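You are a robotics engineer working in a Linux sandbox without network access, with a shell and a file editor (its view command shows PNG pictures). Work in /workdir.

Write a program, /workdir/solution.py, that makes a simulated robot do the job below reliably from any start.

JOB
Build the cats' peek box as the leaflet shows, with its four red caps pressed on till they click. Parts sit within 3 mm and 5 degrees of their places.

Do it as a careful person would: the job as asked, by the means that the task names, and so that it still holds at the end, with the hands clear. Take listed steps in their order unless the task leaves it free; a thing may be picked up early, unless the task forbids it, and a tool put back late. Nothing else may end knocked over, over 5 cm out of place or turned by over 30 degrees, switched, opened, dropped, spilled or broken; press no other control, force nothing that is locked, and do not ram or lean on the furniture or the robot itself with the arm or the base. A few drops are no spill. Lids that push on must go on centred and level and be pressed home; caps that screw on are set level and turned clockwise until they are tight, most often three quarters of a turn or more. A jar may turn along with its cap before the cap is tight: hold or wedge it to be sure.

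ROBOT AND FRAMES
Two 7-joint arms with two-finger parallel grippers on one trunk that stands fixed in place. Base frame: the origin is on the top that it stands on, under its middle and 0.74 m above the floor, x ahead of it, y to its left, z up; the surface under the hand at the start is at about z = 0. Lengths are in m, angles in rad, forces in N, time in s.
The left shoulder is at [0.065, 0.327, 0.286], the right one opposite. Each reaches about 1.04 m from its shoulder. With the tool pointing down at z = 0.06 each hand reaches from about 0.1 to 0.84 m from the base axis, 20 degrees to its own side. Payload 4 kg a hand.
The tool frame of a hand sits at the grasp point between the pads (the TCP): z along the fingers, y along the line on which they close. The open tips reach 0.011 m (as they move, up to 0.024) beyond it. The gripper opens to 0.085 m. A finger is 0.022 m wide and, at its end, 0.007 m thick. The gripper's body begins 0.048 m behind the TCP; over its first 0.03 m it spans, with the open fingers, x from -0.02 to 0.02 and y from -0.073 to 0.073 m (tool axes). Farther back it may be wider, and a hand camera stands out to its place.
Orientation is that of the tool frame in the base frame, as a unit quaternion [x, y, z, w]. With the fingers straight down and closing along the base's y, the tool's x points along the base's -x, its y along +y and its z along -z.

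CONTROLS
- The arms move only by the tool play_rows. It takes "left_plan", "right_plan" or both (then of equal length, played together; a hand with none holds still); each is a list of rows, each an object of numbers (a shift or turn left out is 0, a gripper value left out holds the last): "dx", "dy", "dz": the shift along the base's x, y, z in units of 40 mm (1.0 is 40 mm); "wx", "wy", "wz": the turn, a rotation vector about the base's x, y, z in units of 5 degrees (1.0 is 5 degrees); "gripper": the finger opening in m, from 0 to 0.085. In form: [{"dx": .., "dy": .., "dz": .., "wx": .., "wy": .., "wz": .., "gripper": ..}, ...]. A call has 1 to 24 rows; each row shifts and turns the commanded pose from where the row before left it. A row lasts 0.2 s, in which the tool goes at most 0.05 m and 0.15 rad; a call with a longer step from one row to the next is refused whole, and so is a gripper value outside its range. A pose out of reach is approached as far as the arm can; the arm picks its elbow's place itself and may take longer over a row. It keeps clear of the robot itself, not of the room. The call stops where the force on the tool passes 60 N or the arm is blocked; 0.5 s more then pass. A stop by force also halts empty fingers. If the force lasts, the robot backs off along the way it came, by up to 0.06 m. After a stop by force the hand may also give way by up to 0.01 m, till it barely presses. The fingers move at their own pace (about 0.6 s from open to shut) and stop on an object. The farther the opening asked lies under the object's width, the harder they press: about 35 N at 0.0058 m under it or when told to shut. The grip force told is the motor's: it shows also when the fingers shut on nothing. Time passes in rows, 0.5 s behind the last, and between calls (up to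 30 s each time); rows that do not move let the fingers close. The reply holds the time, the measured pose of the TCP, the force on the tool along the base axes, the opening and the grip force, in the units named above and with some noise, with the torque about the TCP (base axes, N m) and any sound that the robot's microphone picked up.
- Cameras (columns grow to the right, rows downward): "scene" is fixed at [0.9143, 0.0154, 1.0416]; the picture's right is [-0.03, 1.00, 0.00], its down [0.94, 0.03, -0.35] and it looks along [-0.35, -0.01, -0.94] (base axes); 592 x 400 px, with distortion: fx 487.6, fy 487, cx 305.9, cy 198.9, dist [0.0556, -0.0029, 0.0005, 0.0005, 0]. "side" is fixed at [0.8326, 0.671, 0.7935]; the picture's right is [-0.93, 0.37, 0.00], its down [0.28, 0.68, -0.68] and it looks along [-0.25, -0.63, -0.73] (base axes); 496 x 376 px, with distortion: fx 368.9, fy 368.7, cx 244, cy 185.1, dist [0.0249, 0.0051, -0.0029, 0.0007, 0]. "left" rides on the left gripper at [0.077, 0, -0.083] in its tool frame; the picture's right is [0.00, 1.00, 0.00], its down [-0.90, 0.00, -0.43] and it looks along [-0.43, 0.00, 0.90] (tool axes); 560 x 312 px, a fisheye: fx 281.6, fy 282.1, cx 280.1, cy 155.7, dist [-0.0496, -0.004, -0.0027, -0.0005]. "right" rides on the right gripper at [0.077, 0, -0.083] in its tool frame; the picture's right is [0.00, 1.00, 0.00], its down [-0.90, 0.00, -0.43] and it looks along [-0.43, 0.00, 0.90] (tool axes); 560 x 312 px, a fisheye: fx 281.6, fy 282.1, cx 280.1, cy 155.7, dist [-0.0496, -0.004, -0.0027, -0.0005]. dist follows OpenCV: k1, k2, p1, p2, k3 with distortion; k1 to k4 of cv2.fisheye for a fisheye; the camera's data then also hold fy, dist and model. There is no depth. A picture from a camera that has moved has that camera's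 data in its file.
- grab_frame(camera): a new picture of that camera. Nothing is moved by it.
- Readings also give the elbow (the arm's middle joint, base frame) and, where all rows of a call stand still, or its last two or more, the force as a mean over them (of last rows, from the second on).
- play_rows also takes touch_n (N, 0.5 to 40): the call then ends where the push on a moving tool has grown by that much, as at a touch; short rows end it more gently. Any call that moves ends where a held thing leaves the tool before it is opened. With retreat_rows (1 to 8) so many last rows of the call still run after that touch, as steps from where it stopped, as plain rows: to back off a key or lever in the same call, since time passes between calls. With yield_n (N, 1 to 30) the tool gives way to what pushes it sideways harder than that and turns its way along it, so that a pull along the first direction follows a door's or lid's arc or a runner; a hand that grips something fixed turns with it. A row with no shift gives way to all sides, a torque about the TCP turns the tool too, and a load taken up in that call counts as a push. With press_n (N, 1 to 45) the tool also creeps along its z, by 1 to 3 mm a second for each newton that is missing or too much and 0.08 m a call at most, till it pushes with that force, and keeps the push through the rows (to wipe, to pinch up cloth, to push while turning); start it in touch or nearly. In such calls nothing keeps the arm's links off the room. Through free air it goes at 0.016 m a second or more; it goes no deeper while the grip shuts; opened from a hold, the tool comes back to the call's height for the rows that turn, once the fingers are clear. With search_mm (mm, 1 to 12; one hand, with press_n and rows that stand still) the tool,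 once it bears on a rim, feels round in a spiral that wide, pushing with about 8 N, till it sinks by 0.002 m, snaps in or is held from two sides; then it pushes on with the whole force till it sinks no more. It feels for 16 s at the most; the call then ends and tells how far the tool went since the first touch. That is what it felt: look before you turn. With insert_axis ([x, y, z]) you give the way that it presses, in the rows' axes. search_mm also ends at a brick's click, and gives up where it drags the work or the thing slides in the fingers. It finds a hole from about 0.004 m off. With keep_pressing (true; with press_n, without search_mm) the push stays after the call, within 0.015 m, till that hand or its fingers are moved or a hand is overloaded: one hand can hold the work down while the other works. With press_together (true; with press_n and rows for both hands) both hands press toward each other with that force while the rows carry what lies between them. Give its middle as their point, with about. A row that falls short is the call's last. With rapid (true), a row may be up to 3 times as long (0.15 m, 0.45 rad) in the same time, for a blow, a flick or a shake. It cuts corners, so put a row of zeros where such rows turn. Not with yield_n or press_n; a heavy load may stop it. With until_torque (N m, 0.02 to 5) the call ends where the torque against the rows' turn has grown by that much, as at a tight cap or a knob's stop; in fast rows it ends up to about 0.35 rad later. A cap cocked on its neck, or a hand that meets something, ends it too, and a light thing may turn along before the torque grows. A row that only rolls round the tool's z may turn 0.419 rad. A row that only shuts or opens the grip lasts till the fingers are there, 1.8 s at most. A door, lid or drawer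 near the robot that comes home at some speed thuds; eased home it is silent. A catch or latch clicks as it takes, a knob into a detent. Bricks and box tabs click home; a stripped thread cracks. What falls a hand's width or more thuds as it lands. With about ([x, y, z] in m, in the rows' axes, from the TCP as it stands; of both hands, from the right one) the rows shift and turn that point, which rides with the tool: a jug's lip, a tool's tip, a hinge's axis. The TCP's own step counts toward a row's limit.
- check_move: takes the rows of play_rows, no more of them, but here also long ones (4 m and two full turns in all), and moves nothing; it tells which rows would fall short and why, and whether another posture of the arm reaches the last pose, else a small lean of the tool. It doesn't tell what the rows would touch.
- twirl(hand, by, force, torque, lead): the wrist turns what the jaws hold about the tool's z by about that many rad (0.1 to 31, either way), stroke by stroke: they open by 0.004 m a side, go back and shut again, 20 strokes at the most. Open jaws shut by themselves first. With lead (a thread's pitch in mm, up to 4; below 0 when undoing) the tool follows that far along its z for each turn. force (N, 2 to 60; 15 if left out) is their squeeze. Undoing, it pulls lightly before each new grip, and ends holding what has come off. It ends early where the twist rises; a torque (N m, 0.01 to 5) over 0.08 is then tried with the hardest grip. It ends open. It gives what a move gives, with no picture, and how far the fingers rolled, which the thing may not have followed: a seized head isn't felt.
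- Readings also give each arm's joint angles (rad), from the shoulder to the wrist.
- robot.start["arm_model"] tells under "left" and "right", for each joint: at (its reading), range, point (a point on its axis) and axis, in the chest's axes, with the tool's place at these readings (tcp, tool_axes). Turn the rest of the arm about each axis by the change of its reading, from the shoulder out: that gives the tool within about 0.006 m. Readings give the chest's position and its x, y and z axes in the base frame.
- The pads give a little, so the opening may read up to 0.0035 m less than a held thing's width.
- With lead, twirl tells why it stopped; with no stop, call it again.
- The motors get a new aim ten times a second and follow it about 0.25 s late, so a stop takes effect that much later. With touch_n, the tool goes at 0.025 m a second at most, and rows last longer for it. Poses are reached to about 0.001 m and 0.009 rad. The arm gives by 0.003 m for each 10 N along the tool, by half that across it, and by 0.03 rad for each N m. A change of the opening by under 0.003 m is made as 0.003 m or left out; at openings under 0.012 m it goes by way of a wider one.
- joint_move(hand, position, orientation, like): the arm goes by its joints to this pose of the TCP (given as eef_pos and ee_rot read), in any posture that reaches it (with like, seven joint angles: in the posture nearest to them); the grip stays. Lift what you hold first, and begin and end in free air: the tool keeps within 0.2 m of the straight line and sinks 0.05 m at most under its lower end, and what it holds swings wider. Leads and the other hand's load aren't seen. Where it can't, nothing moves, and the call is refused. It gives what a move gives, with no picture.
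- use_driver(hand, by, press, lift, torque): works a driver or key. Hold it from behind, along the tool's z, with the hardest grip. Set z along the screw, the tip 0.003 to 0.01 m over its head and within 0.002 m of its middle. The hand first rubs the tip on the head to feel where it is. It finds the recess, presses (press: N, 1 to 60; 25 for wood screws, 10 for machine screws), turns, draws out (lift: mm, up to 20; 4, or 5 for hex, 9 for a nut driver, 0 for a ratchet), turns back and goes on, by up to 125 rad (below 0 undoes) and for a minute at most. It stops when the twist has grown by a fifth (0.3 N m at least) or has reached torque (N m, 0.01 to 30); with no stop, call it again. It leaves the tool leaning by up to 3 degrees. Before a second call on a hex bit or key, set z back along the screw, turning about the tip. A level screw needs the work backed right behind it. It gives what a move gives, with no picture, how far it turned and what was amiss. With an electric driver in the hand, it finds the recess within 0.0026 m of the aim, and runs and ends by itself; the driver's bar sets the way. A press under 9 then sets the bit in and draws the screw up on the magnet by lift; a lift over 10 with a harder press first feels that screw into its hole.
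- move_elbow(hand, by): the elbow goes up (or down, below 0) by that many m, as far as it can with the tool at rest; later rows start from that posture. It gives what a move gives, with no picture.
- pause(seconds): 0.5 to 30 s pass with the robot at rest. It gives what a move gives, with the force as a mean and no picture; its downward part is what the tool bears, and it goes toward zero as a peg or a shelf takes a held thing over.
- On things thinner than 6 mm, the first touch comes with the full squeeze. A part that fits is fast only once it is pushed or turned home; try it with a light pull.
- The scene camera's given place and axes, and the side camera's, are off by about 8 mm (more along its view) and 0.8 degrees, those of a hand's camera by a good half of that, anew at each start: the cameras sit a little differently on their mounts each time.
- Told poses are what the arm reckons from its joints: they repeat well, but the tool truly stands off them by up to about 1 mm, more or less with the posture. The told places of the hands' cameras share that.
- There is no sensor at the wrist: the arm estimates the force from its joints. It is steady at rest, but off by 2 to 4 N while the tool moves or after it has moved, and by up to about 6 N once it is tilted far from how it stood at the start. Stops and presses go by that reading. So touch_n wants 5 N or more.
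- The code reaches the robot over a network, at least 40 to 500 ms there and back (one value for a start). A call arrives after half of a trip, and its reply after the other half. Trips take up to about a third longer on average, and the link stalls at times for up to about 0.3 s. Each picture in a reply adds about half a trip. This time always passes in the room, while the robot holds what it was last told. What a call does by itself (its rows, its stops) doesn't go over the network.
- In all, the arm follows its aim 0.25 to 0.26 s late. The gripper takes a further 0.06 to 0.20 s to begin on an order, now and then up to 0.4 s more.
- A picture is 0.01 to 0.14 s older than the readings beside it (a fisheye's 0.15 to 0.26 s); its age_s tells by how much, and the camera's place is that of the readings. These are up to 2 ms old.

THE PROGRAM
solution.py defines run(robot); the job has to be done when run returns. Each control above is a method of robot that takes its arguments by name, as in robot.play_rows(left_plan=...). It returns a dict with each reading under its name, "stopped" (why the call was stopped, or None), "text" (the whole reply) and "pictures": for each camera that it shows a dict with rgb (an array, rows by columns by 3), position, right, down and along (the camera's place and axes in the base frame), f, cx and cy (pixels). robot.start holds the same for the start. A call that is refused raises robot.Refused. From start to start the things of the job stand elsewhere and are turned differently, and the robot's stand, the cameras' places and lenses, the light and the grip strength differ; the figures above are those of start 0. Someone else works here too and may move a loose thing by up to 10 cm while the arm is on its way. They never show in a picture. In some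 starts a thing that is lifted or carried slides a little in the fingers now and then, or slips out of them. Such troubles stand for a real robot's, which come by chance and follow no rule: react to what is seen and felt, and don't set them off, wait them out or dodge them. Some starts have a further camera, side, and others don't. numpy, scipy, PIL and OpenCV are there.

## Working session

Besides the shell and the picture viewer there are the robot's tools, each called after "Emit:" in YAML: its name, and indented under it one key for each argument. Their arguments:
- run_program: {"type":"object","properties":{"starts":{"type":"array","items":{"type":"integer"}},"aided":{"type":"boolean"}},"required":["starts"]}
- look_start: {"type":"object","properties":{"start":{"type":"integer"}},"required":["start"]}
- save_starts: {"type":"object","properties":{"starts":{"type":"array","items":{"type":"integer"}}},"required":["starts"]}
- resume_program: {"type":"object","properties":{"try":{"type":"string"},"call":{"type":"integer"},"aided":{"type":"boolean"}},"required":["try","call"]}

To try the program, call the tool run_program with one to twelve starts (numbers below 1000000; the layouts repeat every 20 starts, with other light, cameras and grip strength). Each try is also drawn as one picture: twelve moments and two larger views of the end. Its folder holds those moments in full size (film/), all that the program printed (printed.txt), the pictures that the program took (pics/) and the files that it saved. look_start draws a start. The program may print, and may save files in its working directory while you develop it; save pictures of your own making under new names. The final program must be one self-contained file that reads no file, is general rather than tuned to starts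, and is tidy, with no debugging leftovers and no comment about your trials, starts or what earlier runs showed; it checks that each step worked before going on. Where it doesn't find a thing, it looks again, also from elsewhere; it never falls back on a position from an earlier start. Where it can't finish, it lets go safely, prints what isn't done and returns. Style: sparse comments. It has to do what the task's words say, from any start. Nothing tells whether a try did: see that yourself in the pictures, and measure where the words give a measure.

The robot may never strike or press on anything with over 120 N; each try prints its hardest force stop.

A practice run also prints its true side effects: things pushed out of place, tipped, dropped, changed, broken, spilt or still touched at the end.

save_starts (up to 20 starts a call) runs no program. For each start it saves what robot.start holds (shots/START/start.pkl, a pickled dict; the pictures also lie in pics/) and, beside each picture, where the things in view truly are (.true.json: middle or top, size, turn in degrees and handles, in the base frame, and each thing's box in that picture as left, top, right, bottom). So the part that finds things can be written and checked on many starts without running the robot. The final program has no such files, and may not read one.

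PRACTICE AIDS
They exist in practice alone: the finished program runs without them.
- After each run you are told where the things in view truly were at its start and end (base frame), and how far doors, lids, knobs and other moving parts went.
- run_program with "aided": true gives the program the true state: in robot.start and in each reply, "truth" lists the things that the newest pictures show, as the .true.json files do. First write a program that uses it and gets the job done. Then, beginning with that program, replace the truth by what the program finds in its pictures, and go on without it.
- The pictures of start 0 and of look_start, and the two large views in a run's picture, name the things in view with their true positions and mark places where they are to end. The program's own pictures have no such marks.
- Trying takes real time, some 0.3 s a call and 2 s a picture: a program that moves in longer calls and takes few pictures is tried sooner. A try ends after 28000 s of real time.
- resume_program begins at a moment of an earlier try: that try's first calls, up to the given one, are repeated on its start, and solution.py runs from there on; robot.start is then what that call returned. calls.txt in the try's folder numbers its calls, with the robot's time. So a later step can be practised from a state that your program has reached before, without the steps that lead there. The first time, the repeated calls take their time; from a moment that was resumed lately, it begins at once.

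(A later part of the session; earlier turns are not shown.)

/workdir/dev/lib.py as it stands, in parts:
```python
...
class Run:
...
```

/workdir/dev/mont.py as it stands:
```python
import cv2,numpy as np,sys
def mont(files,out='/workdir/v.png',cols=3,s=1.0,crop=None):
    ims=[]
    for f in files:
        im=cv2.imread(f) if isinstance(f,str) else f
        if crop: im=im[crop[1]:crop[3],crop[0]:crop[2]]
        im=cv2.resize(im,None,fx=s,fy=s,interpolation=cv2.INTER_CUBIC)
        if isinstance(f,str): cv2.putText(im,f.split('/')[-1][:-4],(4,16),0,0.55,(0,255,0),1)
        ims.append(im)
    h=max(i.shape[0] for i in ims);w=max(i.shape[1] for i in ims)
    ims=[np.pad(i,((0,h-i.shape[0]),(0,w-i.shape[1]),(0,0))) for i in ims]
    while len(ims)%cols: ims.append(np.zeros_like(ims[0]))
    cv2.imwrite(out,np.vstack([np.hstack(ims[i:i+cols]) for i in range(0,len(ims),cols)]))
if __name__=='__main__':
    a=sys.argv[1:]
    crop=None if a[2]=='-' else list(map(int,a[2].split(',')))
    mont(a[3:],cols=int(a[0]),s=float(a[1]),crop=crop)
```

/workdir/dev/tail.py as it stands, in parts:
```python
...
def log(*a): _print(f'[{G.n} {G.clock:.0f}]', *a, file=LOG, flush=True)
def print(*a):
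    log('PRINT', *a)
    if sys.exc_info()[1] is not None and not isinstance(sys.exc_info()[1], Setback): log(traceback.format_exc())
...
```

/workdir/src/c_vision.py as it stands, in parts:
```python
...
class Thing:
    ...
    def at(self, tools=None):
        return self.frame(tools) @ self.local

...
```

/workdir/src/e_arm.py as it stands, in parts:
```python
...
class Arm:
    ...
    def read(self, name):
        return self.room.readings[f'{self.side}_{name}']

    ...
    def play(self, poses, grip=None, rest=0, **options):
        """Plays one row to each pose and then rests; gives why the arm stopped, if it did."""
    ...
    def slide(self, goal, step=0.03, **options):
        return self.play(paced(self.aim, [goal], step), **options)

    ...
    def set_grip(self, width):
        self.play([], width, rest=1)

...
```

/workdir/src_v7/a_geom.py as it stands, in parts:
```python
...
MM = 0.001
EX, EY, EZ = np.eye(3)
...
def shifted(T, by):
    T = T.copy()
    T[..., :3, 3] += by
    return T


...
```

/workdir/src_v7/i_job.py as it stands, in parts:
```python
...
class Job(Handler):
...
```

```bash
cd /workdir && cat dev/lib.py | head -80; sed -n 1,80p dev/tail.py; grep -n "class Relief" -A28 src/a_geom.py
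```

```text
import pickle,glob,sys,os,time
for f in sorted(glob.glob('/workdir/src/*.py')): exec(compile(open(f).read(),f,'exec'))
sys.path.insert(0,'/workdir/dev')
from mont import mont
np.set_printoptions(precision=2,suppress=True,linewidth=170)
TOLD={'left':pose((0.07683,-0.00097,-0.0833),rot(np.radians([-20,-19.98,88.33]))),'right':pose((0.07575,-0.00035,-0.08225),rot(np.radians([-20,-19.98,88.33])))}
def fingers(w):
    h=w/2*1000; t=(-0.0335+math.sqrt(0.0575**2-(w/2-0.0055)**2))*1000
    return Boxes.spans(*[b for s in (-1,1) for b in ((-12.5,12.5,s*(h-1),s*(h+9),t-40,t+1),(-21,21,s*(h-1),s*(h+33),t-80,t-36))])
def mkview(f,mounts):
    r=pickle.load(open(f,'rb')); side,p=list(r['pictures'].items())[0]
    v=View(p,side,mounts[side]); T=v.told@inv(TOLD[side]); v.tools={side:T}
    v.robot_boxes=fingers(r['last'][side+'_grip_width'] if 'last' in r else 0.085).at(T); v.name=os.path.basename(f)[:-4]; v.truth=r.get('truth')
    return v
def draw(v,things,scene=(),s=2,box=None):
    im=cv2.resize(v.rgb.astype(np.uint8)[:,:,::-1],None,fx=s,fy=s,interpolation=cv2.INTER_CUBIC); im=np.ascontiguousarray(im); allp=[]
    for si in sightings([v],things,scene):
        gap,trust,uv,n,q=si.match(1.0); allp.append(uv)
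        for p,g,t in zip(uv,gap,trust):
            c=(0,255,0) if t>0.4 and abs(g)<0.6 else (0,255,255) if t>0.4 else (255,0,255)
            cv2.circle(im,tuple(np.round(((p+0.5)*s-0.5)*16).astype(int)),10 if s<3 else 16,c,-1,cv2.LINE_AA,4)
    if box:
        c=v.project(box[0][None])[0] if box[0] is not None else np.concatenate(allp).mean(0)
        c=((c+.5)*s).astype(int); w,h=box[1]*s//2,box[2]*s//2
        im=np.pad(im,((2000,2000),(2000,2000),(0,0)))[2000+c[1]-h:2000+c[1]+h,2000+c[0]-w:2000+c[0]+w].copy()
    cv2.putText(im,getattr(v,'name',''),(4,16),0,0.55,(0,255,0),1)
    return im
def mmdeg(d): return np.r_[d[:3]*1000,np.degrees(d[3:])]
def ortho(v,o,u,w,hu,hv,res=0.00025,grid=0.01,gain=1):
    a=np.arange(-hu,hu,res);b=np.arange(-hv,hv,res)
    X=np.array(o)+a[None,:,None]*np.array(u)+b[:,None,None]*np.array(w)
    m=v.project(X).astype(np.float32)
    im=np.clip(cv2.remap(v.rgb[:,:,::-1].copy(),m[...,0],m[...,1],cv2.INTER_CUBIC)*gain,0,255).astype(np.uint8)
    for g in np.arange(-50,51)*grid:
        for h in np.arange(-50,51)*grid:
            cv2.circle(im,(int(round((g+hu)/res)),int(round((h+hv)/res))),2 if (abs(g)<1e-6 or abs(h)<1e-6) else 1,(255,0,255),-1)
    cv2.putText(im,getattr(v,'name',''),(4,16),0,0.55,(0,255,0),1)
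    return im
SH={'peek box floor':FLOOR,'peek box lid':LID,'corner post':POST,'post cap':CAP,'long wall':LONG_WALL,'short wall':SHORT_WALL,'long divider':LONG_DIVIDER,'short divider':SHORT_DIVIDER}
def gt(s):
    D=pickle.load(open('/workdir/dev/gt.pkl','rb'))[s]; mounts={k:Mount() for k in D['mounts']}
    for k in mounts: mounts[k].local=D['mounts'][k]
    views=[]
    for n,j in D['jit'].items():
        v=mkview(f'/workdir/runs/009_start{s}/{n}.pkl',mounts); v.local=j; views.append(v)
    return views,[Thing(SH[n],T) for n,T,t in D['things']],Thing(BOARD,flat(D['fx']+.03,D['fy']-.004,0))
STARTS=(101,103,106,109,111,113,115,116)
import json
def loads(f):
    out=[]
    with open(f,'rb') as h:
        while True:
            try: out.append(pickle.load(h))
            except Exception: return out
BYNAME={s.name:s for s in (*SH.values(),BOARD)}
class Run:
    def __init__(s,name):
        s.dir=glob.glob(f'/workdir/runs/{name}*')[0]; s.D={d['k']:d for d in loads(s.dir+'/dump.pkl')}; s.R={n:(nm,r) for nm,n,r in loads(s.dir+'/rec.pkl') if 'refused' not in r}
    def pic(s,n,side):
        p=dict(s.R[n][1]['pictures'][side]); files=sorted((f for f in glob.glob(s.dir+'/pics/*.png') if int(os.path.basename(f).split('_')[0])),key=lambda f:int(os.path.basename(f).split('_')[0]))
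        grabs=[m for m in sorted(s.R) if s.R[m][0]=='grab_frame']; f=files[grabs.index(n)-len(grabs)]; assert side in f and len(files)==len(grabs),(len(files),len(grabs))
        p['rgb']=cv2.imread(f)[:,:,::-1]; return p
    def state(s,k):
        d=s.D[k]; things=[Thing(BYNAME[n],T,p) for n,T,p in d['things']]
        floor=next((t for t in things if t.shape is FLOOR),None)
        for t in things:
            if t.parent=='floor': t.parent=floor
        views=[]
        for n,side,m,l,tools,bp,bh in d['views']:
            mt=Mount(); mt.local=m; mt.cast=d.get('casts',{}).get(side,mt.cast); v=View(s.pic(n,side),side,mt); v.local=l; v.tools=tools; v.robot_boxes=Boxes(bp,bh); v.name=f'#{k} {n} {side}'; views.append(v)
        return views,things
def job(R,k):
    class Fake:
        class Refused(Exception): pass
    d=R.D[k]; r=Fake(); o=d.get('origin') or R.R[0][1]; r.start={**o,'pictures':{c:{**p,'rgb':np.zeros((4,4,3))} for c,p in o['pictures'].items()}}
    J=Job(r); n=max(m for m in R.R if m<=d['n'] and R.R[m][0] not in('grab_frame','check_move')); J.readings=dict(R.R[n][1])
    views,J.things=R.state(k); J.floor=next(t for t in J.things if t.shape is FLOOR); J.board=next(t for t in J.things if t.shape is BOARD); J.limits=Boxes(*d['limits']) if 'limits' in d else surroundings(J.board.local)
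    for a,(m,c,aim,grip) in zip(J.arms,d['arms']):
        a.mount.local,a.camera,a.aim,a.grip=m,c,aim,grip; a.mount.cast=d.get('casts',{}).get(a.side,a.mount.cast); a.held=next((t for t in J.things if t.parent==a.side),None)
    return J,views


# ======== dev instrumentation ========
import pickle, time, traceback, resource, sys
np.set_printoptions(precision=2, suppress=True, linewidth=200)
LOG = open('log.txt', 'w'); REC = open('rec.pkl', 'wb'); DUMP = open('dump.pkl', 'wb')
class G: lifts = 0; origin = None; n = 0; clock = 0; truth = None; job = None; k = 0; t0 = time.process_time()
_print = print
def log(*a): _print(f'[{G.n} {G.clock:.0f}]', *a, file=LOG, flush=True)
def print(*a):
    log('PRINT', *a)
    if sys.exc_info()[1] is not None and not isinstance(sys.exc_info()[1], Setback): log(traceback.format_exc())
def mmdeg(d): return np.r_[d[:3] * 1000, np.degrees(d[3:])]
def brief(T):
    return f'{np.round(T[:3,3]*1000).astype(int)} z{np.round(T[:3,2],2)} yaw{math.degrees(math.atan2(T[1,0],T[0,0])):.0f}'
class Proxy:
    def __init__(s, r): s.r = r; s.start = r.start; s.Refused = r.Refused; s.rec('start', r.start)
    def rec(s, name, r):
        q = dict(r)
        if q.get('pictures'): q['pictures'] = {c: {k: v for k, v in p.items() if k != 'rgb'} for c, p in q['pictures'].items()}
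        pickle.dump((name, G.n, q), REC); REC.flush()
    def __getattr__(s, name):
        def f(**k):
            try: r = getattr(s.r, name)(**k)
            except s.r.Refused as e: log('REFUSED', name, e); s.rec(name, {'refused': str(e)}); raise
            G.n += 1; G.clock = r.get('clock', G.clock); s.rec(name, r)
            if r.get('truth'): G.truth = r['truth']
            for p in (r.get('pictures') or {}).values(): p['n'] = G.n
            if name == 'check_move':
                if 'fall short' in r['text']: log('check', r['text'][:260].replace('\n', ' '))
            elif name != 'grab_frame':
                extra = [l for l in r['text'].split('\n') if not l.startswith(('left', 'right', 'chest', 'clock', 'truth'))]
                extra = [e.split('; the commanded')[0].replace('the force on the tool changed by as much as was asked', 'touch')[:200] for e in extra]
                if extra or name != 'play_rows': log('   ', name, *extra)
            return r
        return f
_vi = View.__init__
def _view_init(s, picture, *a): _vi(s, picture, *a); s.n = picture.get('n')
View.__init__ = _view_init
def dump(tag, views):
    J = G.job; G.k += 1
    things = [(t.shape.name, t.local, t.parent if not isinstance(t.parent, Thing) else 'floor') for t in J.things]
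    pickle.dump(dict(k=G.k, tag=tag, n=G.n, things=things, truth=G.truth,
                     views=[(v.n, v.side, v.mount.local, v.local, v.tools, v.robot_boxes.poses, v.robot_boxes.half) for v in views],
                     origin=G.origin, limits=(J.limits.poses, J.limits.half), casts={a.side: a.mount.cast for a in J.arms}, clicked=[J.things.index(t) for t in J.clicked if t in J.things], arms=[(a.mount.local, a.camera, a.aim, a.grip) for a in J.arms]), DUMP); DUMP.flush()
    return f'#{G.k}'
def wrap(cls, name):
    def deco(after):
        old = getattr(cls, name)
        def new(*a, **k): return after(old, *a, **k)
        setattr(cls, name, new)
    return deco
def true_gap(t):
    c = [(np.array(x['centre']) - t.centre(G.job.tools()), x) for x in G.truth or [] if x['name'].endswith(t.shape.name)]
    if not c: return ''
    d, x = min(c, key=lambda d: np.linalg.norm(d[0])); return f"true{np.round(d*1000,1)} yaw{x['yaw']} tilt{x['tilt']}"
@wrap(Job, 'survey')
def _(old, s):
    old(s); log('survey done cpu', round(time.process_time() - G.t0), 'mounts', *[mmdeg(offset(a.mount.local, np.eye(4))) for a in s.arms], 'casts', *[a.mount.cast for a in s.arms], dump('survey', []))
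    for t in s.things: log('   ', t.shape.name, brief(t.at()))
@wrap(Job, 'adjust')
def _(old, s, views):
    old(s, views); log('adjust', np.array([support([v], s.floor, s.things)[0] for v in views[:8]]), dump('adjust', views))
@wrap(Job, 'candidates')
def _(old, s, views, shape, *a):
    r = old(s, views, shape, *a); log('cand', shape.name, [(round(support(views, t, s.standing())[0], 2), np.round(t.centre() * 1000).astype(int).tolist()) for t in r[:7]].__repr__().replace('np.float64', ''), dump('cand', views)); return r
@wrap(Job, 'inspect')
def _(old, s, t, views):
    n = len(views); r = old(s, t, views)
    log('inspect', t.shape.name, r, f'+{len(views)-n}', round(support(views, t, s.standing())[0], 2), round(lead(views, t, s.standing())), brief(t.local), true_gap(t), dump('inspect', views)); return r
@wrap(Job, 'plan')
def _(old, s, parts, seats):
    t = time.process_time(); p = old(s, parts, seats); P, W, C = grasps(p.part.shape)
    if p.seat is None: log('PLAN', p.part.shape.name, 'NO SEAT', p.cost, brief(p.part.local), true_gap(p.part), dump('plan', [])); return p
    log('PLAN', p.part.shape.name, round(p.cost, 2), brief(p.part.local), 'seat', np.round(p.seat[:3, 3] * 1000), *[f'{a.side} {brief(P[g])}' for a, g in p.holds],
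        'lean', round(math.degrees(leaning(p.part.local @ P[p.holds[0][1]]))), round(math.degrees(leaning(s.floor.at() @ p.seat @ P[p.holds[-1][1]]))), 'cpu', round(time.process_time() - t, 1), dump('plan', []))
    G.seat = p.seat; return p
@wrap(Job, 'plan_shove')
def _(old, s, part):
    t = time.process_time(); r = old(s, part); log('SHOVE', r and (r[0].side, brief(r[1]), r[2] * 1000), 'cpu', round(time.process_time() - t, 1)); return r
174:class Relief:
175-    """The height of a set of boxes over the table, spread sideways by a margin."""
176-
177-    CELL, CORNER, CELLS = 0.003, np.array([-0.2, -1.2]), np.array([450, 800])
178-
179-    def __init__(self, boxes, margin=0.0):
180-        self.heights = np.zeros(self.CELLS, np.float32)
181-        for T, half, corners in zip(boxes.poses, boxes.half + (self.CELL / 4), boxes.corners()):
182-            (i0, j0), (i1, j1) = self.index(corners.min(0) - self.CELL), self.index(corners.max(0) + self.CELL)
183-            grid = np.stack(np.meshgrid(np.arange(i0, i1 + 1), np.arange(j0, j1 + 1), indexing='ij'), -1)
184-            start = (grid * self.CELL + self.CORNER - T[:2, 3]) @ T[:2, :3]
185-            a, b = ((side * half - start) / (T[2, :3] + 1e-9) for side in (-1, 1))
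186-            bottom, top = np.minimum(a, b).max(-1), np.maximum(a, b).min(-1)
187-            patch = self.heights[i0:i1 + 1, j0:j1 + 1]
188-            np.maximum(patch, np.where(bottom < top, top + T[2, 3] - self.CELL / 4, 0), out=patch)
189-        size = 2 * round(margin / self.CELL) + 1
190-        self.heights = cv2.dilate(self.heights, cv2.getStructuringElement(cv2.MORPH_ELLIPSE, (size, size)))
191-
192-    def index(self, points):
193-        return np.clip(np.round((points[..., :2] - self.CORNER) / self.CELL).astype(int), 0, self.CELLS - 1)
194-
195-    def at(self, points):
196-        index = self.index(points)
197-        return self.heights[index[..., 0], index[..., 1]]
```

```bash
cd /workdir && sed -n 80,200p dev/tail.py | cut -c1-260; cat dev/resume.py; python - <<'EOF'
exec(open('/workdir/dev/lib.py').read())
R=Run('038_start353')
for n in range(121,131):
    nm,r=R.R[n]
    print(n,nm,r.get('clock'),r.get('left_eef_pos'),r.get('left_contact_force'),r.get('right_eef_pos'), [ (t['centre'],t.get('tilt')) for t in (r.get('truth') or []) if 'long div' in t['name']])
    if nm=='play_rows': print([l for l in r['text'].split('\n') if not l.startswith(('left','right','chest','truth'))])
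EOF
```

```text
    t = time.process_time(); r = old(s, part); log('SHOVE', r and (r[0].side, brief(r[1]), r[2] * 1000), 'cpu', round(time.process_time() - t, 1)); return r
@wrap(Job, 'take')
def _(old, s, arm, part, Gp, *a):
    log('take', arm.side, 'err', mmdeg(offset(arm.at(), part.at(s.tools()) @ Gp)), true_gap(part))
    try: old(s, arm, part, Gp, *a)
    finally: log('   width', arm.read('grip_width'), arm.read('grip_force'), arm.read('contact_force'))
    G.nominal = part.local
def seat_err(s, arm): return mmdeg(offset(arm.held.at(s.tools()), s.floor.at() @ G.seat))
@wrap(Job, 'gauge')
def _(old, s, arm, views, box=False):
    f = s.floor.local.copy()
    try: old(s, arm, views, box)
    finally: log('gauge', np.array([support([v], arm.held, s.things)[0] for v in views] + [pooled_support(views, s.built(), s.things)]), 'inhand', mmdeg(offset(arm.held.local, G.nominal)).round(1), 'floor', mmdeg(offset(s.floor.local, f))[[0, 1, 2, 5]].round(1
        'obs', mmdeg(offset(views[-1].local, np.eye(4)))[:3].round(1), 'err', seat_err(s, arm).round(1) if box else '', dump('gauge', views))
@wrap(Fitting, 'lower')
def _(old, s, h, *a, **k):
    r = old(s, h, *a, **k); log('      lower', round(h * 1000, 1), np.round(s.aside * 1000, 1), seat_err(s.job, s.arm).round(1), s.arm.read('contact_force')); return r
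@wrap(Fitting, 'thread')
def _(old, s, gate):
    n = G.lifts
    try: old(s, gate)
    finally: log('THREAD', s.part.shape.name, round(gate * 1000), 'tries', G.lifts - n + 1)
@wrap(Fitting, 'lift')
def _(old, s, h): G.lifts += 1; log('      lift', s.heights()[::4] * 1000); old(s, h)
@wrap(Job, 'sits')
def _(old, s, part, views):
    r = old(s, part, views); t, scene = Thing(part.shape, part.at()), [t for t in s.things if t is not part]; fit(views, [t], {t: sigma(2, 2, 3, 1, 1, 2)}, scene)
    log('sits', part.shape.name, r, mmdeg(offset(t.local, part.at())).round(1), 'misfit', round(misfit(part.shape, t.local, part.at()) * 1000, 1), np.array(support(views, t, scene)), 'lead', round(lead(views, t, scene)), true_gap(part), dump('sits', views)); r
@wrap(Job, 'register')
def _(old, s, views, *a, **k):
    f = s.floor.local.copy(); r = old(s, views, *a, **k)
    if 'hand' not in k or r < SURE: log('register', round(r, 2), mmdeg(offset(s.floor.local, f))[[0, 1, 2, 5]].round(1))
    return r
@wrap(Job, 'press')
def _(old, s, cap):
    _play = Arm.play; seat = cap.local
    def spy(a, *x, **k):
        r = _play(a, *x, **k); log('   press at', ((apply(a.at(), tip_reach(0) * EZ[None])[0] - (s.floor.at() @ seat)[:3, 3]) * 1000).round(1), a.read('contact_force'), r and r[:60]); return r
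    Arm.play = spy
    try: return old(s, cap)
    finally: Arm.play = _play
for _name in ('add', 'review', 'set_down', 'hand_over', 'hunt'):
    def _mk(name):
        @wrap(Job, name)
        def _(old, s, *a):
            if name != 'hunt' or s.missing(a[0]): log('==', name, getattr(a[0], 'name', '') if a else '', dump(name, []))
            return old(s, *a)
    _mk(_name)
_ji = Job.__init__
def _job_init(s, r): G.job = s; _ji(s, r)
Job.__init__ = _job_init
_run = run
def run(robot):
    try: _run(Proxy(robot))
    except Exception: log(traceback.format_exc()); _print('CRASH')
    log('END cpu', round(time.process_time() - G.t0), 'MB', resource.getrusage(0).ru_maxrss // 1024)
# resume.py RUN k [experiment.py] : builds a solution.py that restores dump k of RUN (resume at the last moving call before it)
import base64,zlib
exec(open('/workdir/dev/lib.py').read())
R=Run(sys.argv[1]); d=R.D[int(sys.argv[2])]
n=max(m for m in R.R if m<=d['n'] and R.R[m][0] not in('grab_frame','check_move'))
start={k:v for k,v in R.R[0][1].items() if k not in('truth','text')}
if d.get('origin'): start=d['origin']
blob=base64.b85encode(zlib.compress(pickle.dumps((start,{k:v for k,v in d.items() if k not in('views','truth','origin')})))).decode()
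src=''.join(open(f).read() for f in sorted(glob.glob('/workdir/src/*.py')))+open('/workdir/dev/tail.py').read()
src+=f'''
import base64,zlib
ORIGIN,STATE=pickle.loads(zlib.decompress(base64.b85decode({blob!r})))
def _restored(s,r):
    G.job=s; now=r.start; G.origin=ORIGIN
    r.start={{**ORIGIN,'pictures':{{c:{{**p,'rgb':np.zeros((4,4,3))}} for c,p in ORIGIN['pictures'].items()}}}}
    _ji(s,r); s.readings=now
    names={{x.name:x for x in (FLOOR,BOARD,*SEATS)}}
    s.things=[Thing(names[n],T,p) for n,T,p in STATE['things']]
    s.floor=next(t for t in s.things if t.shape is FLOOR); s.board=next(t for t in s.things if t.shape is BOARD); s.limits=Boxes(*STATE['limits']) if 'limits' in STATE else surroundings(s.board.local)
    for t in s.things:
        if t.parent=='floor': t.parent=s.floor
    for a,(m,c,aim,grip) in zip(s.arms,STATE['arms']):
        a.mount.local,a.camera,a.aim,a.grip=m,c,aim,grip; a.mount.cast=STATE.get('casts',{{}}).get(a.side,a.mount.cast)
        a.held=next((t for t in s.things if t.parent==a.side),None)
        if a.held: G.nominal=a.held.local
    s.clicked={{s.things[i] for i in STATE.get('clicked',[])}}
Job.__init__=_restored
Job.survey=lambda s: None
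'''
if len(sys.argv)>3: src+=open(sys.argv[3]).read()
open('/workdir/solution.py','w').write(src); compile(src,'s','exec')
base=len(open(R.dir+'/calls.txt').readlines())-max(R.R)
print('resume',os.path.basename(R.dir),'call',n+base)
121 check_move None None None None [([0.5, 0.08, 0.052], 0)]
122 play_rows 258.4 [0.6046, 0.3237, 0.1274] [-1.0, -1.0, -0.8] [0.4151, 0.0087, 0.1372] [([0.5, 0.08, 0.052], 0)]
['clock: 258.4']
123 grab_frame None None None None [([0.5, 0.08, 0.052], 0)]
124 play_rows 260.3 [0.6047, 0.3239, 0.102] [-2.0, -1.5, -0.5] [0.4151, 0.0087, 0.1371] [([0.5, 0.08, 0.052], 0)]
['clock: 260.3']
125 play_rows 262.1 [0.6049, 0.3243, 0.078] [-1.6, -2.0, -0.3] [0.415, 0.0087, 0.1371] [([0.5, 0.08, 0.052], 0)]
['clock: 262.1']
126 play_rows 263.4 [0.6049, 0.3243, 0.0782] [-1.7, -2.1, 0.0] [0.4151, 0.0087, 0.1371] [([0.493, 0.08, 0.052], 15)]
['clock: 263.4']
127 play_rows 264.7 [0.6053, 0.3238, 0.096] [-2.0, -0.3, -0.9] [0.415, 0.0087, 0.1371] [([0.493, 0.08, 0.052], 15)]
['clock: 264.7']
128 check_move None None None None [([0.493, 0.08, 0.052], 15)]
129 play_rows 269.2 [0.5306, 0.0798, 0.1693] [-2.2, -0.4, -1.0] [0.415, 0.0087, 0.1371] [([0.493, 0.08, 0.052], 15)]
['clock: 269.2']
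130 grab_frame None None None None [([0.493, 0.08, 0.052], 15)]
```

```bash
cd /workdir && cat > dev/ld3.py <<'EOF'
exec(open('/workdir/dev/lib.py').read())
for name in sorted(sum((glob.glob(f'/workdir/runs/{p}_*') for p in sys.argv[1:]),[])):
    R=Run(name.split('/')[-1]); last=None; prev=None
    for n in sorted(R.R):
        nm,r=R.R[n]
        cur=[(round(t['centre'][0]*1000),round(t['centre'][2]*1000),t.get('tilt')) for t in (r.get('truth') or []) if 'long div' in t['name']]
        if cur and last and last[0][1]<55 and last[0][2]<5 and cur[0][2]>=2 and cur[0][0]<560 and cur!=last:
            print(name.split('/')[-1],n,nm,last,cur,'clock',prev['clock'],r.get('clock'),'widths',[ (prev[s+'_grip_width'],r.get(s+'_grip_width')) for s in ('left','right')],'z',[ (prev[s+'_eef_pos'][2],(r.get(s+'_eef_pos') or [0,0,0])[2]) for s in ('left','right')], r.get('left_grip_force'))
        if cur: last=cur
        if 'clock' in r: prev=r
EOF
python dev/ld3.py 020 022 025 027 028 031 035 037 038
```

```text
020_start276 105 play_rows [(500, 52, 0)] [(499, 52, 2)] clock 224.0 230.2 widths [(0.0049, 0.008), (0.0851, 0.0851)] z [(0.0892, 0.0884), (0.2142, 0.2143)] 0.0
022_start295 130 play_rows [(450, 52, 0)] [(443, 52, 15)] clock 292.5 293.8 widths [(0.0308, 0.0048), (0.0851, 0.0851)] z [(0.0775, 0.0777), (0.2155, 0.2155)] 28.6
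025_start282 220 play_rows [(500, 52, 0)] [(499, 52, 2)] clock 499.6 501.2 widths [(0.0047, 0.0047), (0.0853, 0.0853)] z [(0.0998, 0.096), (0.164, 0.164)] 28.2
025_start294 188 play_rows [(500, 52, 0)] [(499, 52, 2)] clock 416.2 419.7 widths [(0.0047, 0.0047), (0.0853, 0.0853)] z [(0.1137, 0.0993), (0.1611, 0.1611)] 28.1
027_start300 157 play_rows [(500, 52, 0)] [(501, 52, 2)] clock 305.2 311.5 widths [(0.0048, 0.008), (0.0853, 0.0853)] z [(0.0924, 0.0914), (0.1876, 0.1876)] 0.1
027_start304 154 play_rows [(500, 52, 0)] [(499, 52, 2)] clock 289.1 292.2 widths [(0.0049, 0.0049), (0.0853, 0.0853)] z [(0.113, 0.0999), (0.2026, 0.2026)] 40.3
028_start312 153 play_rows [(500, 52, 0)] [(499, 52, 2)] clock 356.9 358.6 widths [(0.0048, 0.0048), (0.0852, 0.0852)] z [(0.0985, 0.0939), (0.208, 0.208)] 26.2
028_start316 194 play_rows [(500, 52, 0)] [(502, 52, 3)] clock 417.6 419.5 widths [(0.0047, 0.0047), (0.0851, 0.0851)] z [(0.1523, 0.1435), (0.1774, 0.1774)] 33.3
028_start317 128 play_rows [(500, 52, 0)] [(493, 52, 15)] clock 260.0 261.1 widths [(0.0307, 0.0049), (0.0853, 0.0853)] z [(0.0778, 0.0779), (0.1394, 0.1394)] 38.9
028_start329 113 play_rows [(500, 52, 0)] [(501, 52, 2)] clock 244.9 251.8 widths [(0.0053, 0.008), (0.0853, 0.0853)] z [(0.0896, 0.088), (0.2147, 0.2147)] 0.1
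028_start329 115 play_rows [(501, 52, 1)] [(507, 52, 14)] clock 256.5 257.8 widths [(0.008, 0.0307), (0.0853, 0.0853)] z [(0.088, 0.088), (0.2147, 0.2147)] 0.0
031_start319 152 play_rows [(500, 52, 0)] [(501, 52, 2)] clock 317.2 319.3 widths [(0.0047, 0.0047), (0.0853, 0.0853)] z [(0.1218, 0.1122), (0.1604, 0.1604)] 34.6
031_start319 155 play_rows [(501, 52, 2)] [(502, 52, 3)] clock 319.3 323.2 widths [(0.0047, 0.0047), (0.0853, 0.0853)] z [(0.1122, 0.0986), (0.1604, 0.1604)] 34.5
035_start332 150 play_rows [(500, 52, 0)] [(499, 52, 2)] clock 307.2 310.8 widths [(0.0048, 0.0048), (0.0853, 0.0853)] z [(0.1132, 0.0993), (0.2076, 0.2076)] 29.3
035_start334 156 play_rows [(500, 52, 1)] [(507, 52, 14)] clock 394.1 395.5 widths [(0.008, 0.0308), (0.0851, 0.0851)] z [(0.0878, 0.0878), (0.1825, 0.1825)] 0.1
035_start337 153 play_rows [(500, 52, 0)] [(499, 52, 2)] clock 339.4 341.1 widths [(0.0047, 0.0047), (0.0851, 0.0851)] z [(0.0982, 0.0955), (0.2084, 0.2085)] 33.2
035_start339 126 play_rows [(500, 52, 0)] [(493, 52, 15)] clock 301.6 303.2 widths [(0.0308, 0.0049), (0.0853, 0.0853)] z [(0.0769, 0.0773), (0.1351, 0.1351)] 32.3
037_start348 141 play_rows [(500, 52, 0)] [(501, 52, 2)] clock 305.5 307.7 widths [(0.0048, 0.0048), (0.0853, 0.0853)] z [(0.1526, 0.1433), (0.2079, 0.2079)] 28.5
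038_start350 152 play_rows [(499, 52, 1)] [(501, 52, 2)] clock 349.4 354.1 widths [(0.0081, 0.0081), (0.0851, 0.0851)] z [(0.088, 0.088), (0.1381, 0.1381)] 0.0
038_start350 172 play_rows [(500, 52, 0)] [(492, 52, 16)] clock 384.1 389.7 widths [(0.0048, 0.0052), (0.0851, 0.0851)] z [(0.0968, 0.1684), (0.1381, 0.1382)] 34.8
038_start351 154 play_rows [(500, 52, 0)] [(499, 52, 2)] clock 338.4 340.0 widths [(0.0053, 0.0053), (0.0852, 0.0852)] z [(0.0994, 0.096), (0.2101, 0.2101)] 30.7
038_start352 111 play_rows [(500, 52, 1)] [(506, 52, 13)] clock 249.5 251.0 widths [(0.008, 0.0309), (0.0853, 0.0853)] z [(0.0891, 0.089), (0.1347, 0.1347)] 0.1
038_start353 126 play_rows [(500, 52, 0)] [(493, 52, 15)] clock 262.1 263.4 widths [(0.0308, 0.0048), (0.0852, 0.0852)] z [(0.078, 0.0782), (0.1371, 0.1371)] 26.5
038_start353 1015 play_rows [(501, 52, 0)] [(509, 51, 18)] clock 2120.6 2126.3 widths [(0.0456, 0.0456), (0.0452, 0.0484)] z [(0.149, 0.149), (0.271, 0.2796)] 0.1
038_start354 169 play_rows [(500, 52, 0)] [(493, 52, 15)] clock 396.8 398.3 widths [(0.0307, 0.0048), (0.0852, 0.0852)] z [(0.0774, 0.0777), (0.1482, 0.1482)] 27.9
038_start354 255 play_rows [(500, 52, 0)] [(498, 52, 3)] clock 554.4 561.7 widths [(0.0307, 0.0307), (0.0053, 0.0079)] z [(0.2137, 0.2137), (0.0884, 0.0875)] 0.2
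038_start354 257 play_rows [(498, 52, 3)] [(493, 52, 15)] clock 566.5 567.9 widths [(0.0307, 0.0307), (0.0079, 0.0307)] z [(0.2137, 0.2137), (0.0875, 0.0875)] 0.0
038_start354 344 play_rows [(500, 52, 0)] [(501, 52, 2)] clock 729.0 730.6 widths [(0.0307, 0.0307), (0.0048, 0.0048)] z [(0.1543, 0.1542), (0.0986, 0.0935)] 0.2
038_start357 112 play_rows [(499, 52, 1)] [(494, 52, 13)] clock 246.2 247.4 widths [(0.008, 0.0308), (0.0852, 0.0852)] z [(0.0876, 0.0876), (0.139, 0.139)] 0.1
```

```bash
cd /workdir && cp -r src src_v8 && cat > dev/exp_shut.py <<'EOF'

def _ld(s):
    return [(round(t['centre'][0]*1000), t.get('tilt')) for t in s.readings.get('truth') or [] if 'long div' in t['name']]
def _take(s, arm, part, Gp, width, opening):
    def watch(tag):
        out = [_ld(s)]
        for _ in range(3):
            arm.play([], rest=1); out.append(_ld(s))
        log('EXP', tag, out, arm.read('grip_width'), arm.read('grip_force'), arm.read('contact_force'))
        return out[-1] and out[-1][0][1] > 8
    base = arm.aim
    for stages in ((0.008, 0.0035, 0), (0.0035, 0), (0.008, 0), (0,)):
        for dx in (0, 0.8, -0.8, 0.4, -0.4, 1.2, -1.2):
            arm.slide(shifted(base, dx * MM * EX + 0.004 * EZ), rest=1)
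            arm.slide(shifted(base, dx * MM * EX), rest=1)
            for w in stages: arm.set_grip(w)
            if watch((stages, dx, np.round(arm.at()[0, 3] * 1000, 1))): raise SystemError('tipped')
            arm.set_grip(opening)
    raise SystemError('done')
Job.take = _take
Job.leave = lambda s: None
EOF
python dev/resume.py 038_start353 21 dev/exp_shut.py
```

```text
resume 038_start353 call 119
```

Emit:
resume_program:
  try: "038_start353"
  call: 119
  aided: true

```text
start 353: the program ran to its end; ended at 285 s after 21 calls; force stops 0; side effects: peek cross is still touched; picture: runs/039_start353/film.png
truly, at the start (base frame, m): corner post middle [0.519, -0.409, 0.013], turned -5.0 degrees; corner post middle [0.635, -0.239, 0.053], turned 90.0 degrees; corner post middle [0.635, -0.173, 0.053], turned 0.0 degrees; corner post middle [0.709, 0.165, 0.042], turned -86.0 degrees; long wall middle [0.455, 0.355, 0.038], turned 90.0 degrees; short wall middle [0.555, 0.355, 0.039], turned 90.0 degrees; long wall middle [0.405, 0.355, 0.038], turned 90.0 degrees; short wall middle [0.505, 0.355, 0.039], turned 90.0 degrees; long divider middle [0.655, 0.355, 0.04], turned 90.0 degrees; short divider middle [0.605, 0.355, 0.041], turned 90.0 degrees; peek box lid middle [0.405, -0.275, 0.033], turned 90.0 degrees; post cap middle [0.577, -0.126, 0.02], turned -104.0 degrees; post cap middle [0.648, 0.05, 0.02], turned 90.0 degrees; post cap middle [0.696, 0.078, 0.02], turned -130.0 degrees; post cap middle [0.651, 0.09, 0.02], turned -177.0 degrees; peek box leaflet middle [0.239, 0.089, 0.133], turned 89.0 degrees
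truly, at the end (base frame, m): corner post middle [0.519, -0.409, 0.013], turned -5.0 degrees; corner post middle [0.635, -0.239, 0.053], turned 90.0 degrees; corner post middle [0.635, -0.173, 0.053], turned 0.0 degrees; corner post middle [0.709, 0.165, 0.042], turned -86.0 degrees; long wall middle [0.455, 0.355, 0.038], turned 90.0 degrees; short wall middle [0.555, 0.355, 0.039], turned 90.0 degrees; long wall middle [0.405, 0.355, 0.038], turned 90.0 degrees; short wall middle [0.505, 0.355, 0.039], turned 90.0 degrees; long divider middle [0.493, 0.08, 0.052], turned 90.0 degrees; short divider middle [0.605, 0.355, 0.041], turned 90.0 degrees; peek box lid middle [0.405, -0.275, 0.033], turned 90.0 degrees; post cap middle [0.577, -0.126, 0.02], turned -104.0 degrees; post cap middle [0.648, 0.05, 0.02], turned 90.0 degrees; post cap middle [0.696, 0.078, 0.02], turned -130.0 degrees; post cap middle [0.651, 0.09, 0.02], turned -177.0 degrees; peek box floor middle [0.5, 0.08, 0.018], turned 90.0 degrees
```

```bash
cd /workdir && cut -c1-250 runs/039_start353/log.txt | head -20; python - <<'EOF'
exec(open('/workdir/dev/lib.py').read())
R=Run('039_start353')
for n in sorted(R.R):
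    nm,r=R.R[n]
    if nm=='play_rows': print(n,r.get('clock'),r.get('left_eef_pos'),r.get('left_contact_force'),r.get('left_grip_width'),r.get('left_grip_force'), [ (t['name'][:6],t['centre'],t.get('tilt')) for t in (r.get('truth') or []) if 'div' in t['name']])
EOF
```

```text
[0 0] == add short divider #1
[7 263] inspect short divider True +2 0.81 15 [605 354  10] z[ 0. -0.  1.] yaw90 true[-0.4  1.1  0.3] yaw90.0 tilt0 #2
[7 263] PLAN short divider 0.05 [605 354  10] z[ 0. -0.  1.] yaw90 seat [ 0.  0. 12.] left [-30   0  67] z[ 0.  0. -1.] yaw180 lean 0 0 cpu 0.5 #3
[21 285] EXP ((0.008, 0.0035, 0), 0, np.float64(605.5)) [[(493, 15)], [(493, 15)], [(493, 15)], [(493, 15)]] 0.0048 26.4 [-1.4, -0.4, -1.4]
[21 285] PRINT Stopped: SystemError('tipped')
[21 285] Traceback (most recent call last):
  File "solution.py", line 2168, in run
    job.build()
    ~~~~~~~~~^^
  File "solution.py", line 1998, in build
    self.add(self.undone()[0])
    ~~~~~~~~^^^^^^^^^^^^^^^^^^
  File "solution.py", line 2221, in new
    def new(*a, **k): return after(old, *a, **k)
                             ~~~~~^^^^^^^^^^^^^^
  File "solution.py", line 2297, in _
    return old(s, *a)
  File "solution.py", line 2066, in add
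    self.pick(part, arm, g)
    ~~~~~~~~~^^^^^^^^^^^^^^
2 255.2 [0.6428, 0.3524, 0.1365] [-1.0, -0.4, -1.2] 0.0308 0.1 [('long d', [0.5, 0.08, 0.052], 0), ('short ', [0.605, 0.355, 0.041], 0)]
5 261.3 [0.5703, 0.3678, 0.146] [-2.3, -0.1, -0.2] 0.0308 0.1 [('long d', [0.5, 0.08, 0.052], 0), ('short ', [0.605, 0.355, 0.041], 0)]
6 262.7 [0.5703, 0.3675, 0.1373] [-1.2, -1.4, -0.2] 0.0308 0.0 [('long d', [0.5, 0.08, 0.052], 0), ('short ', [0.605, 0.355, 0.041], 0)]
9 269.3 [0.5925, 0.3392, 0.1459] [-1.0, 0.2, -1.1] 0.0308 0.1 [('long d', [0.5, 0.08, 0.052], 0), ('short ', [0.605, 0.355, 0.041], 0)]
10 273.1 [0.6037, 0.3239, 0.1277] [-0.8, -0.7, -1.0] 0.0308 0.1 [('long d', [0.5, 0.08, 0.052], 0), ('short ', [0.605, 0.355, 0.041], 0)]
12 275.1 [0.6049, 0.3242, 0.1015] [-0.7, -0.3, -0.8] 0.0308 0.1 [('long d', [0.5, 0.08, 0.052], 0), ('short ', [0.605, 0.355, 0.041], 0)]
13 276.9 [0.6062, 0.3248, 0.0774] [-1.6, 1.0, -0.4] 0.0308 0.0 [('long d', [0.5, 0.08, 0.052], 0), ('short ', [0.605, 0.355, 0.041], 0)]
14 278.0 [0.6065, 0.3253, 0.0818] [-2.5, -0.6, -1.0] 0.0308 0.1 [('long d', [0.5, 0.08, 0.052], 0), ('short ', [0.605, 0.355, 0.041], 0)]
15 279.0 [0.6055, 0.3241, 0.0763] [-1.4, -0.4, -1.4] 0.0308 0.1 [('long d', [0.5, 0.08, 0.052], 0), ('short ', [0.605, 0.355, 0.041], 0)]
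16 280.2 [0.6055, 0.3242, 0.0764] [-1.4, -0.4, -1.5] 0.008 0.1 [('long d', [0.5, 0.08, 0.052], 0), ('short ', [0.605, 0.355, 0.041], 0)]
17 281.5 [0.6056, 0.3242, 0.0763] [-1.3, -0.4, -1.4] 0.0048 26.9 [('long d', [0.493, 0.08, 0.052], 15), ('short ', [0.605, 0.355, 0.041], 0)]
18 282.4 [0.6055, 0.3242, 0.0763] [-1.3, -0.4, -1.4] 0.0048 26.2 [('long d', [0.493, 0.08, 0.052], 15), ('short ', [0.605, 0.355, 0.041], 0)]
19 283.3 [0.6055, 0.3242, 0.0763] [-1.3, -0.4, -1.4] 0.0048 26.6 [('long d', [0.493, 0.08, 0.052], 15), ('short ', [0.605, 0.355, 0.041], 0)]
20 284.1 [0.6055, 0.3242, 0.0763] [-1.3, -0.4, -1.4] 0.0048 27.0 [('long d', [0.493, 0.08, 0.052], 15), ('short ', [0.605, 0.355, 0.041], 0)]
21 284.9 [0.6055, 0.3242, 0.0763] [-1.4, -0.4, -1.4] 0.0048 26.4 [('long d', [0.493, 0.08, 0.052], 15), ('short ', [0.605, 0.355, 0.041], 0)]
```

```bash
cd /workdir
cat dev/mc.py; cat dev/sub.py; cat dev/sum.sh; awk -F'[][ ]' '$2>=173 && $2<=270' runs/038_start350/log.txt | cut -c1-330 | grep -v "lower\|gauge"
```

```text
# mc.py seed count : offline geometry test - lets a part settle somewhere between its place and its seat, and asks the planner for a way to get it back
exec(open('/workdir/dev/lib.py').read())
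seed,count=int(sys.argv[1]),int(sys.argv[2]); rng=np.random.default_rng(seed)
RUNS=[os.path.basename(d) for d in sorted(glob.glob('/workdir/runs/02[25]_*'))]
def solid(J,part):
    return Boxes.join([J.limits.pick([0])]+[t.shape.core.at(t.at()) for t in J.standing(part)])
def body(shape):
    return Boxes.spans(square(0,0,10.5,0,19)) if shape is CAP else shape.core
def settle(J,part,T,steps=150):
    S=solid(J,part); sh=part.shape; B=body(sh)
    S=S.pick(np.linalg.norm(S.poses[:,:2,3]-T[:2,3],axis=1)<0.25+np.linalg.norm(S.half,axis=1))
    while B.at(T).gap(S)<0: T=shifted(T,0.002*EZ)
    for i in range(steps):
        j=rng.normal(size=(80,6))*rng.uniform(0.05,1,(80,1))**2*0.004
        C=placed(sh,middle(sh,T)+j[:,:3],rot(j[:,3:]/sh.radius*1.5)@T[:3,:3])
        gain=middle(sh,T)[2]-middle(sh,C)[:,2]-0.12*np.linalg.norm(j[:,[0,1,5]],axis=1)
        gain[B.at(C).gap(S,0.005)<-0.0002]=-1
        if gain.max()>0: T=C[gain.argmax()]
    L=levelled(sh,T,max(1.2,0.12/sh.radius)); return T if L is None else L
def case():
    R=Run(rng.choice(RUNS)); ks=[k for k,d in R.D.items() if d['tag']=='add']; k=int(rng.choice(ks)); J,_=job(R,k)
    if any(a.held for a in J.arms) or not J.undone() or not J.loose(J.undone()[0]): return
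    sh=J.undone()[0]; part=J.loose(sh)[rng.integers(len(J.loose(sh)))]; seat=J.floor.at()@J.open_seats(sh)[rng.integers(len(J.open_seats(sh)))]
    f=rng.uniform(); c=part.centre()*(1-f)+f*middle(sh,seat)+np.r_[rng.normal(size=2)*0.04,0]; c[0]=np.clip(c[0],0.37,0.71); c[2]=0.1
    Rr=Rotation.random(1,rng).as_matrix()[0] if sh in(CAP,POST) else rot(rng.normal(size=3)*(0.15 if sh is LID else 0.5))@(part.local if f<0.5 else seat)[:3,:3]
    T=placed(sh,c,Rr)
    S=solid(J,part)
    while body(sh).at(T).gap(S)>0.003: T=shifted(T,-0.002*EZ)
    part.local=settle(J,part,T,400); return R,k,J,part
def recover(J,part):
    sh=part.shape; trail=[]
    for i in range(12):
        p=J.plan([part],J.open_seats(sh))
        if p.seat is not None or p.holds and any('undo' in t for t in trail): trail.append(f'ok{p.cost:.0f}'); break
        if p.holds:
            a,g=p.holds[0]; G=grasps(sh)[0][g]; put(J,a,shifted(part.local@G,0.018*EZ),grasps(sh)[1][g]); a.held=part; part.parent,part.local=a.side,inv(G)
            J.check=lambda *a: None; J.travel=lambda arm,T: put(J,arm,T); J.let_down=lambda *a: None; J.set_down(a)
            T=part.at(J.tools()); a.held=part.parent=None; S=solid(J,part)
            while body(sh).at(T).gap(S)>0.002: T=shifted(T,-0.001*EZ)
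            part.local=settle(J,part,T,200); trail.append('regrasp'); continue
        way=[]
        def shove(part,*w): way.extend(w); raise KeyError
        J.shove=shove
        try:
            q=J.make_room(part); J.things.remove(q.part); trail.append('undo:'+q.part.shape.name[:7]); continue
        except Setback: trail.append('DEAD'); break
        except KeyError: arm,start,push=way
        S=solid(J,part); T=part.local; moved=0
        for s in range(int(np.linalg.norm(push)/0.002)-3):
            N=shifted(T,unit(push)*0.002)
            if body(sh).at(shifted(N,0.001*EZ)).gap(S)<-0.0005: break
            T=N; moved+=2
        part.local=settle(J,part,T,200); trail.append(f'shove{moved}')
    else: trail.append('STUCK')
    return trail
def cases():
    if count: 
        for n in range(count):
            c=case()
            if c: yield (f'{seed}_{n}',*c)
    for f in sys.argv[3:]:
        r,k,i,T,_=pickle.load(open(f'/tmp/mc/{f}.pkl','rb')); R=Run(r); J,_=job(R,k); J.things[i].local=T; yield f,R,k,J,J.things[i]
for name,R,k,J,part in cases():
    sh=part.shape; first=part.local.copy(); index=J.things.index(part); t=time.time()
    L=next(x for n,(nm,q) in R.R.items() for x in q.get('truth') or [] if 'leaflet' in x['name']); J.limits=surroundings(J.board.local,flat(*L['centre'][:2],0,L['yaw']-90)@pose((0.0945,0,0))); trail=recover(J,part)
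    print(name,os.path.basename(R.dir)[-3:],sh.name,np.round(middle(sh,first)*1000).astype(int),'box' if J.over_box(middle(sh,first)[None])[0] else '-','z',np.round(first[:3,2],1),*trail,np.round(part.centre()*1000).astype(int) if len(trail)>2 else '',f'{time.time()-t:.0f}s',flush=True)
    pickle.dump((os.path.basename(R.dir),k,index,first,trail),open(f'/tmp/mc/{name}.pkl','wb'))
def sub(p,*pairs):
    s=open(p).read()
    for a,b in pairs:
        assert s.count(a)==1,(p,a,s.count(a)); s=s.replace(a,b)
    open(p,'w').write(s)
#!/bin/bash
# sum.sh RUN : one line per start
for d in /workdir/runs/$1*; do echo "${d##*/}: $(grep -E "THREAD|PRINT|END|== (hand|set|hunt)|Error|REFUSED|False" $d/log.txt | grep -v "tries 1$" | sed -E 's/PRINT //; s/Setback: //; s/ \[-? ?[0-9. -]+\]//g; s/^\[([0-9]+) [0-9]+\]/\1/' | cut -c1-70 | head -${2:-24} | tr '\n' '|')"; done
[176 394] register 0.51 [ 0.1 -0.1 -0.1 -0. ]
[176 394] PRINT Setback: the short divider is not to be made out in the hand
[176 394] == set_down  #28
[182 413]     play_rows stopped in row 8 (left hand): touch
[184 416] == review  #29
[197 440] register 0.58 [0.3 0.2 0.1 0. ]
[197 440] sits long divider False [-3.2 -0.7  1.  -1.   3.2  0.4] misfit 4.0 [  0.2  669.46] lead 4 true[-8.5 -0.4 -0.4] yaw90.0 tilt16 #30
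[207 462] cand long divider [((0.71), [492, 80, 52]), ((0.71), [492, 80, 52])] #31
[207 462] inspect long divider True +3 0.71 19 [501  80  22] z[-0.27 -0.    0.96] yaw-90 true[-0.3 -0.1  0.5] yaw90.0 tilt16 #32
[207 462] == add long divider #33
[207 462] PLAN long divider 0.06 [501  80  22] z[-0.27 -0.    0.96] yaw-90 seat [ 0.  0. 12.] right [-20   0  67] z[ 0.  0. -1.] yaw180 lean 16 0 cpu 0.6 #34
[212 483]     play_rows the right upper arm leant on something, up to 12 N
[213 485]     play_rows the right upper arm leant on something, up to 65 N hardest press of base, trunk or arm so far: 64 N stops so far: 1 stopped in row 8 (right hand): the arm was blocked (upper arm on something outside)
[213 485] PRINT Setback: stopped in row 8 (right hand): the arm was blocked (upper arm on something outside); the commanded pose is now the measured one
[213 485] == review  #35
[215 489]     play_rows the right upper arm leant on something, up to 48 N hardest press of base, trunk or arm so far: 64 N stops so far: 1
[217 489] check right hand would fall short: row 10, 11, 12, 13, 14, 15, 16, 17 (row 10: joint 7 at its end (1 is at the shoulder); short by 0.005 m and 0.157 rad; another posture of the arm reaches the last pose)
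[218 491]     play_rows hardest press of base, trunk or arm so far: 64 N stops so far: 1
[219 500]     joint_move hardest press of base, trunk or arm so far: 64 N stops so far: 1
[220 503]     play_rows hardest press of base, trunk or arm so far: 64 N stops so far: 1
[223 508]     play_rows hardest press of base, trunk or arm so far: 64 N stops so far: 1
[226 515]     play_rows hardest press of base, trunk or arm so far: 64 N stops so far: 1
[227 518]     play_rows hardest press of base, trunk or arm so far: 64 N stops so far: 1
[228 518] register 0.86 [-0.5 -0.4  0.2 -0. ]
[230 522]     play_rows hardest press of base, trunk or arm so far: 64 N stops so far: 1
[233 528]     play_rows hardest press of base, trunk or arm so far: 64 N stops so far: 1
[234 532]     play_rows hardest press of base, trunk or arm so far: 64 N stops so far: 1
[236 537]     play_rows hardest press of base, trunk or arm so far: 64 N stops so far: 1
[237 540]     play_rows hardest press of base, trunk or arm so far: 64 N stops so far: 1
[238 540] inspect long divider True +2 0.77 8 [501  79  23] z[-0.27  0.    0.96] yaw-90 true[-0.5  0.6 -0. ] yaw90.0 tilt16 #36
[238 540] == add long divider #37
[238 540] PLAN long divider 0.09 [501  79  23] z[-0.27  0.    0.96] yaw-90 seat [ 0.  0. 12.] left [20  0 67] z[ 0.  0. -1.] yaw-0 lean 16 0 cpu 0.6 #38
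[240 547]     play_rows hardest press of base, trunk or arm so far: 64 N stops so far: 1
[241 549]     play_rows hardest press of base, trunk or arm so far: 64 N stops so far: 1
[243 555]     play_rows hardest press of base, trunk or arm so far: 64 N stops so far: 1
[244 556]     play_rows hardest press of base, trunk or arm so far: 64 N stops so far: 1
[246 558]     play_rows hardest press of base, trunk or arm so far: 64 N stops so far: 1
[247 560]     play_rows hardest press of base, trunk or arm so far: 64 N stops so far: 1
[247 560] take left err [-0.06 -0.91  0.07 -0.02 -0.06  0.08] true[ 0.2  2.  -0. ] yaw90.0 tilt16
[248 562]     play_rows hardest press of base, trunk or arm so far: 64 N stops so far: 1
[248 562]    width 0.0048 34.0 [-0.4, 0.6, 0.0]
[249 563]     play_rows hardest press of base, trunk or arm so far: 64 N stops so far: 1
[251 566]     play_rows hardest press of base, trunk or arm so far: 64 N stops so far: 1
[254 574]     play_rows hardest press of base, trunk or arm so far: 64 N stops so far: 1
[255 576]     play_rows hardest press of base, trunk or arm so far: 64 N stops so far: 1
[257 579]     play_rows hardest press of base, trunk or arm so far: 64 N stops so far: 1
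[260 582]     play_rows hardest press of base, trunk or arm so far: 64 N stops so far: 1
[261 583]     play_rows hardest press of base, trunk or arm so far: 64 N stops so far: 1
[262 585]     play_rows hardest press of base, trunk or arm so far: 64 N stops so far: 1
[264 585] THREAD long divider 4 tries 1
[265 593]     play_rows hardest press of base, trunk or arm so far: 64 N stops so far: 1
[266 597]     play_rows hardest press of base, trunk or arm so far: 64 N stops so far: 1
[267 598]     play_rows hardest press of base, trunk or arm so far: 64 N stops so far: 1
[268 600]     play_rows hardest press of base, trunk or arm so far: 64 N stops so far: 1
[270 600] register 0.88 [ 0.4 -0.2  0.1  0. ]
[270 600] sits long divider True [-0.   0.2  0.1 -0.   0.   0.2] misfit 0.4 [  0.82 283.9 ] lead 4 true[ 0.2  0.  -0.3] yaw90.0 tilt0 #42
[270 600] == add short divider #43
```

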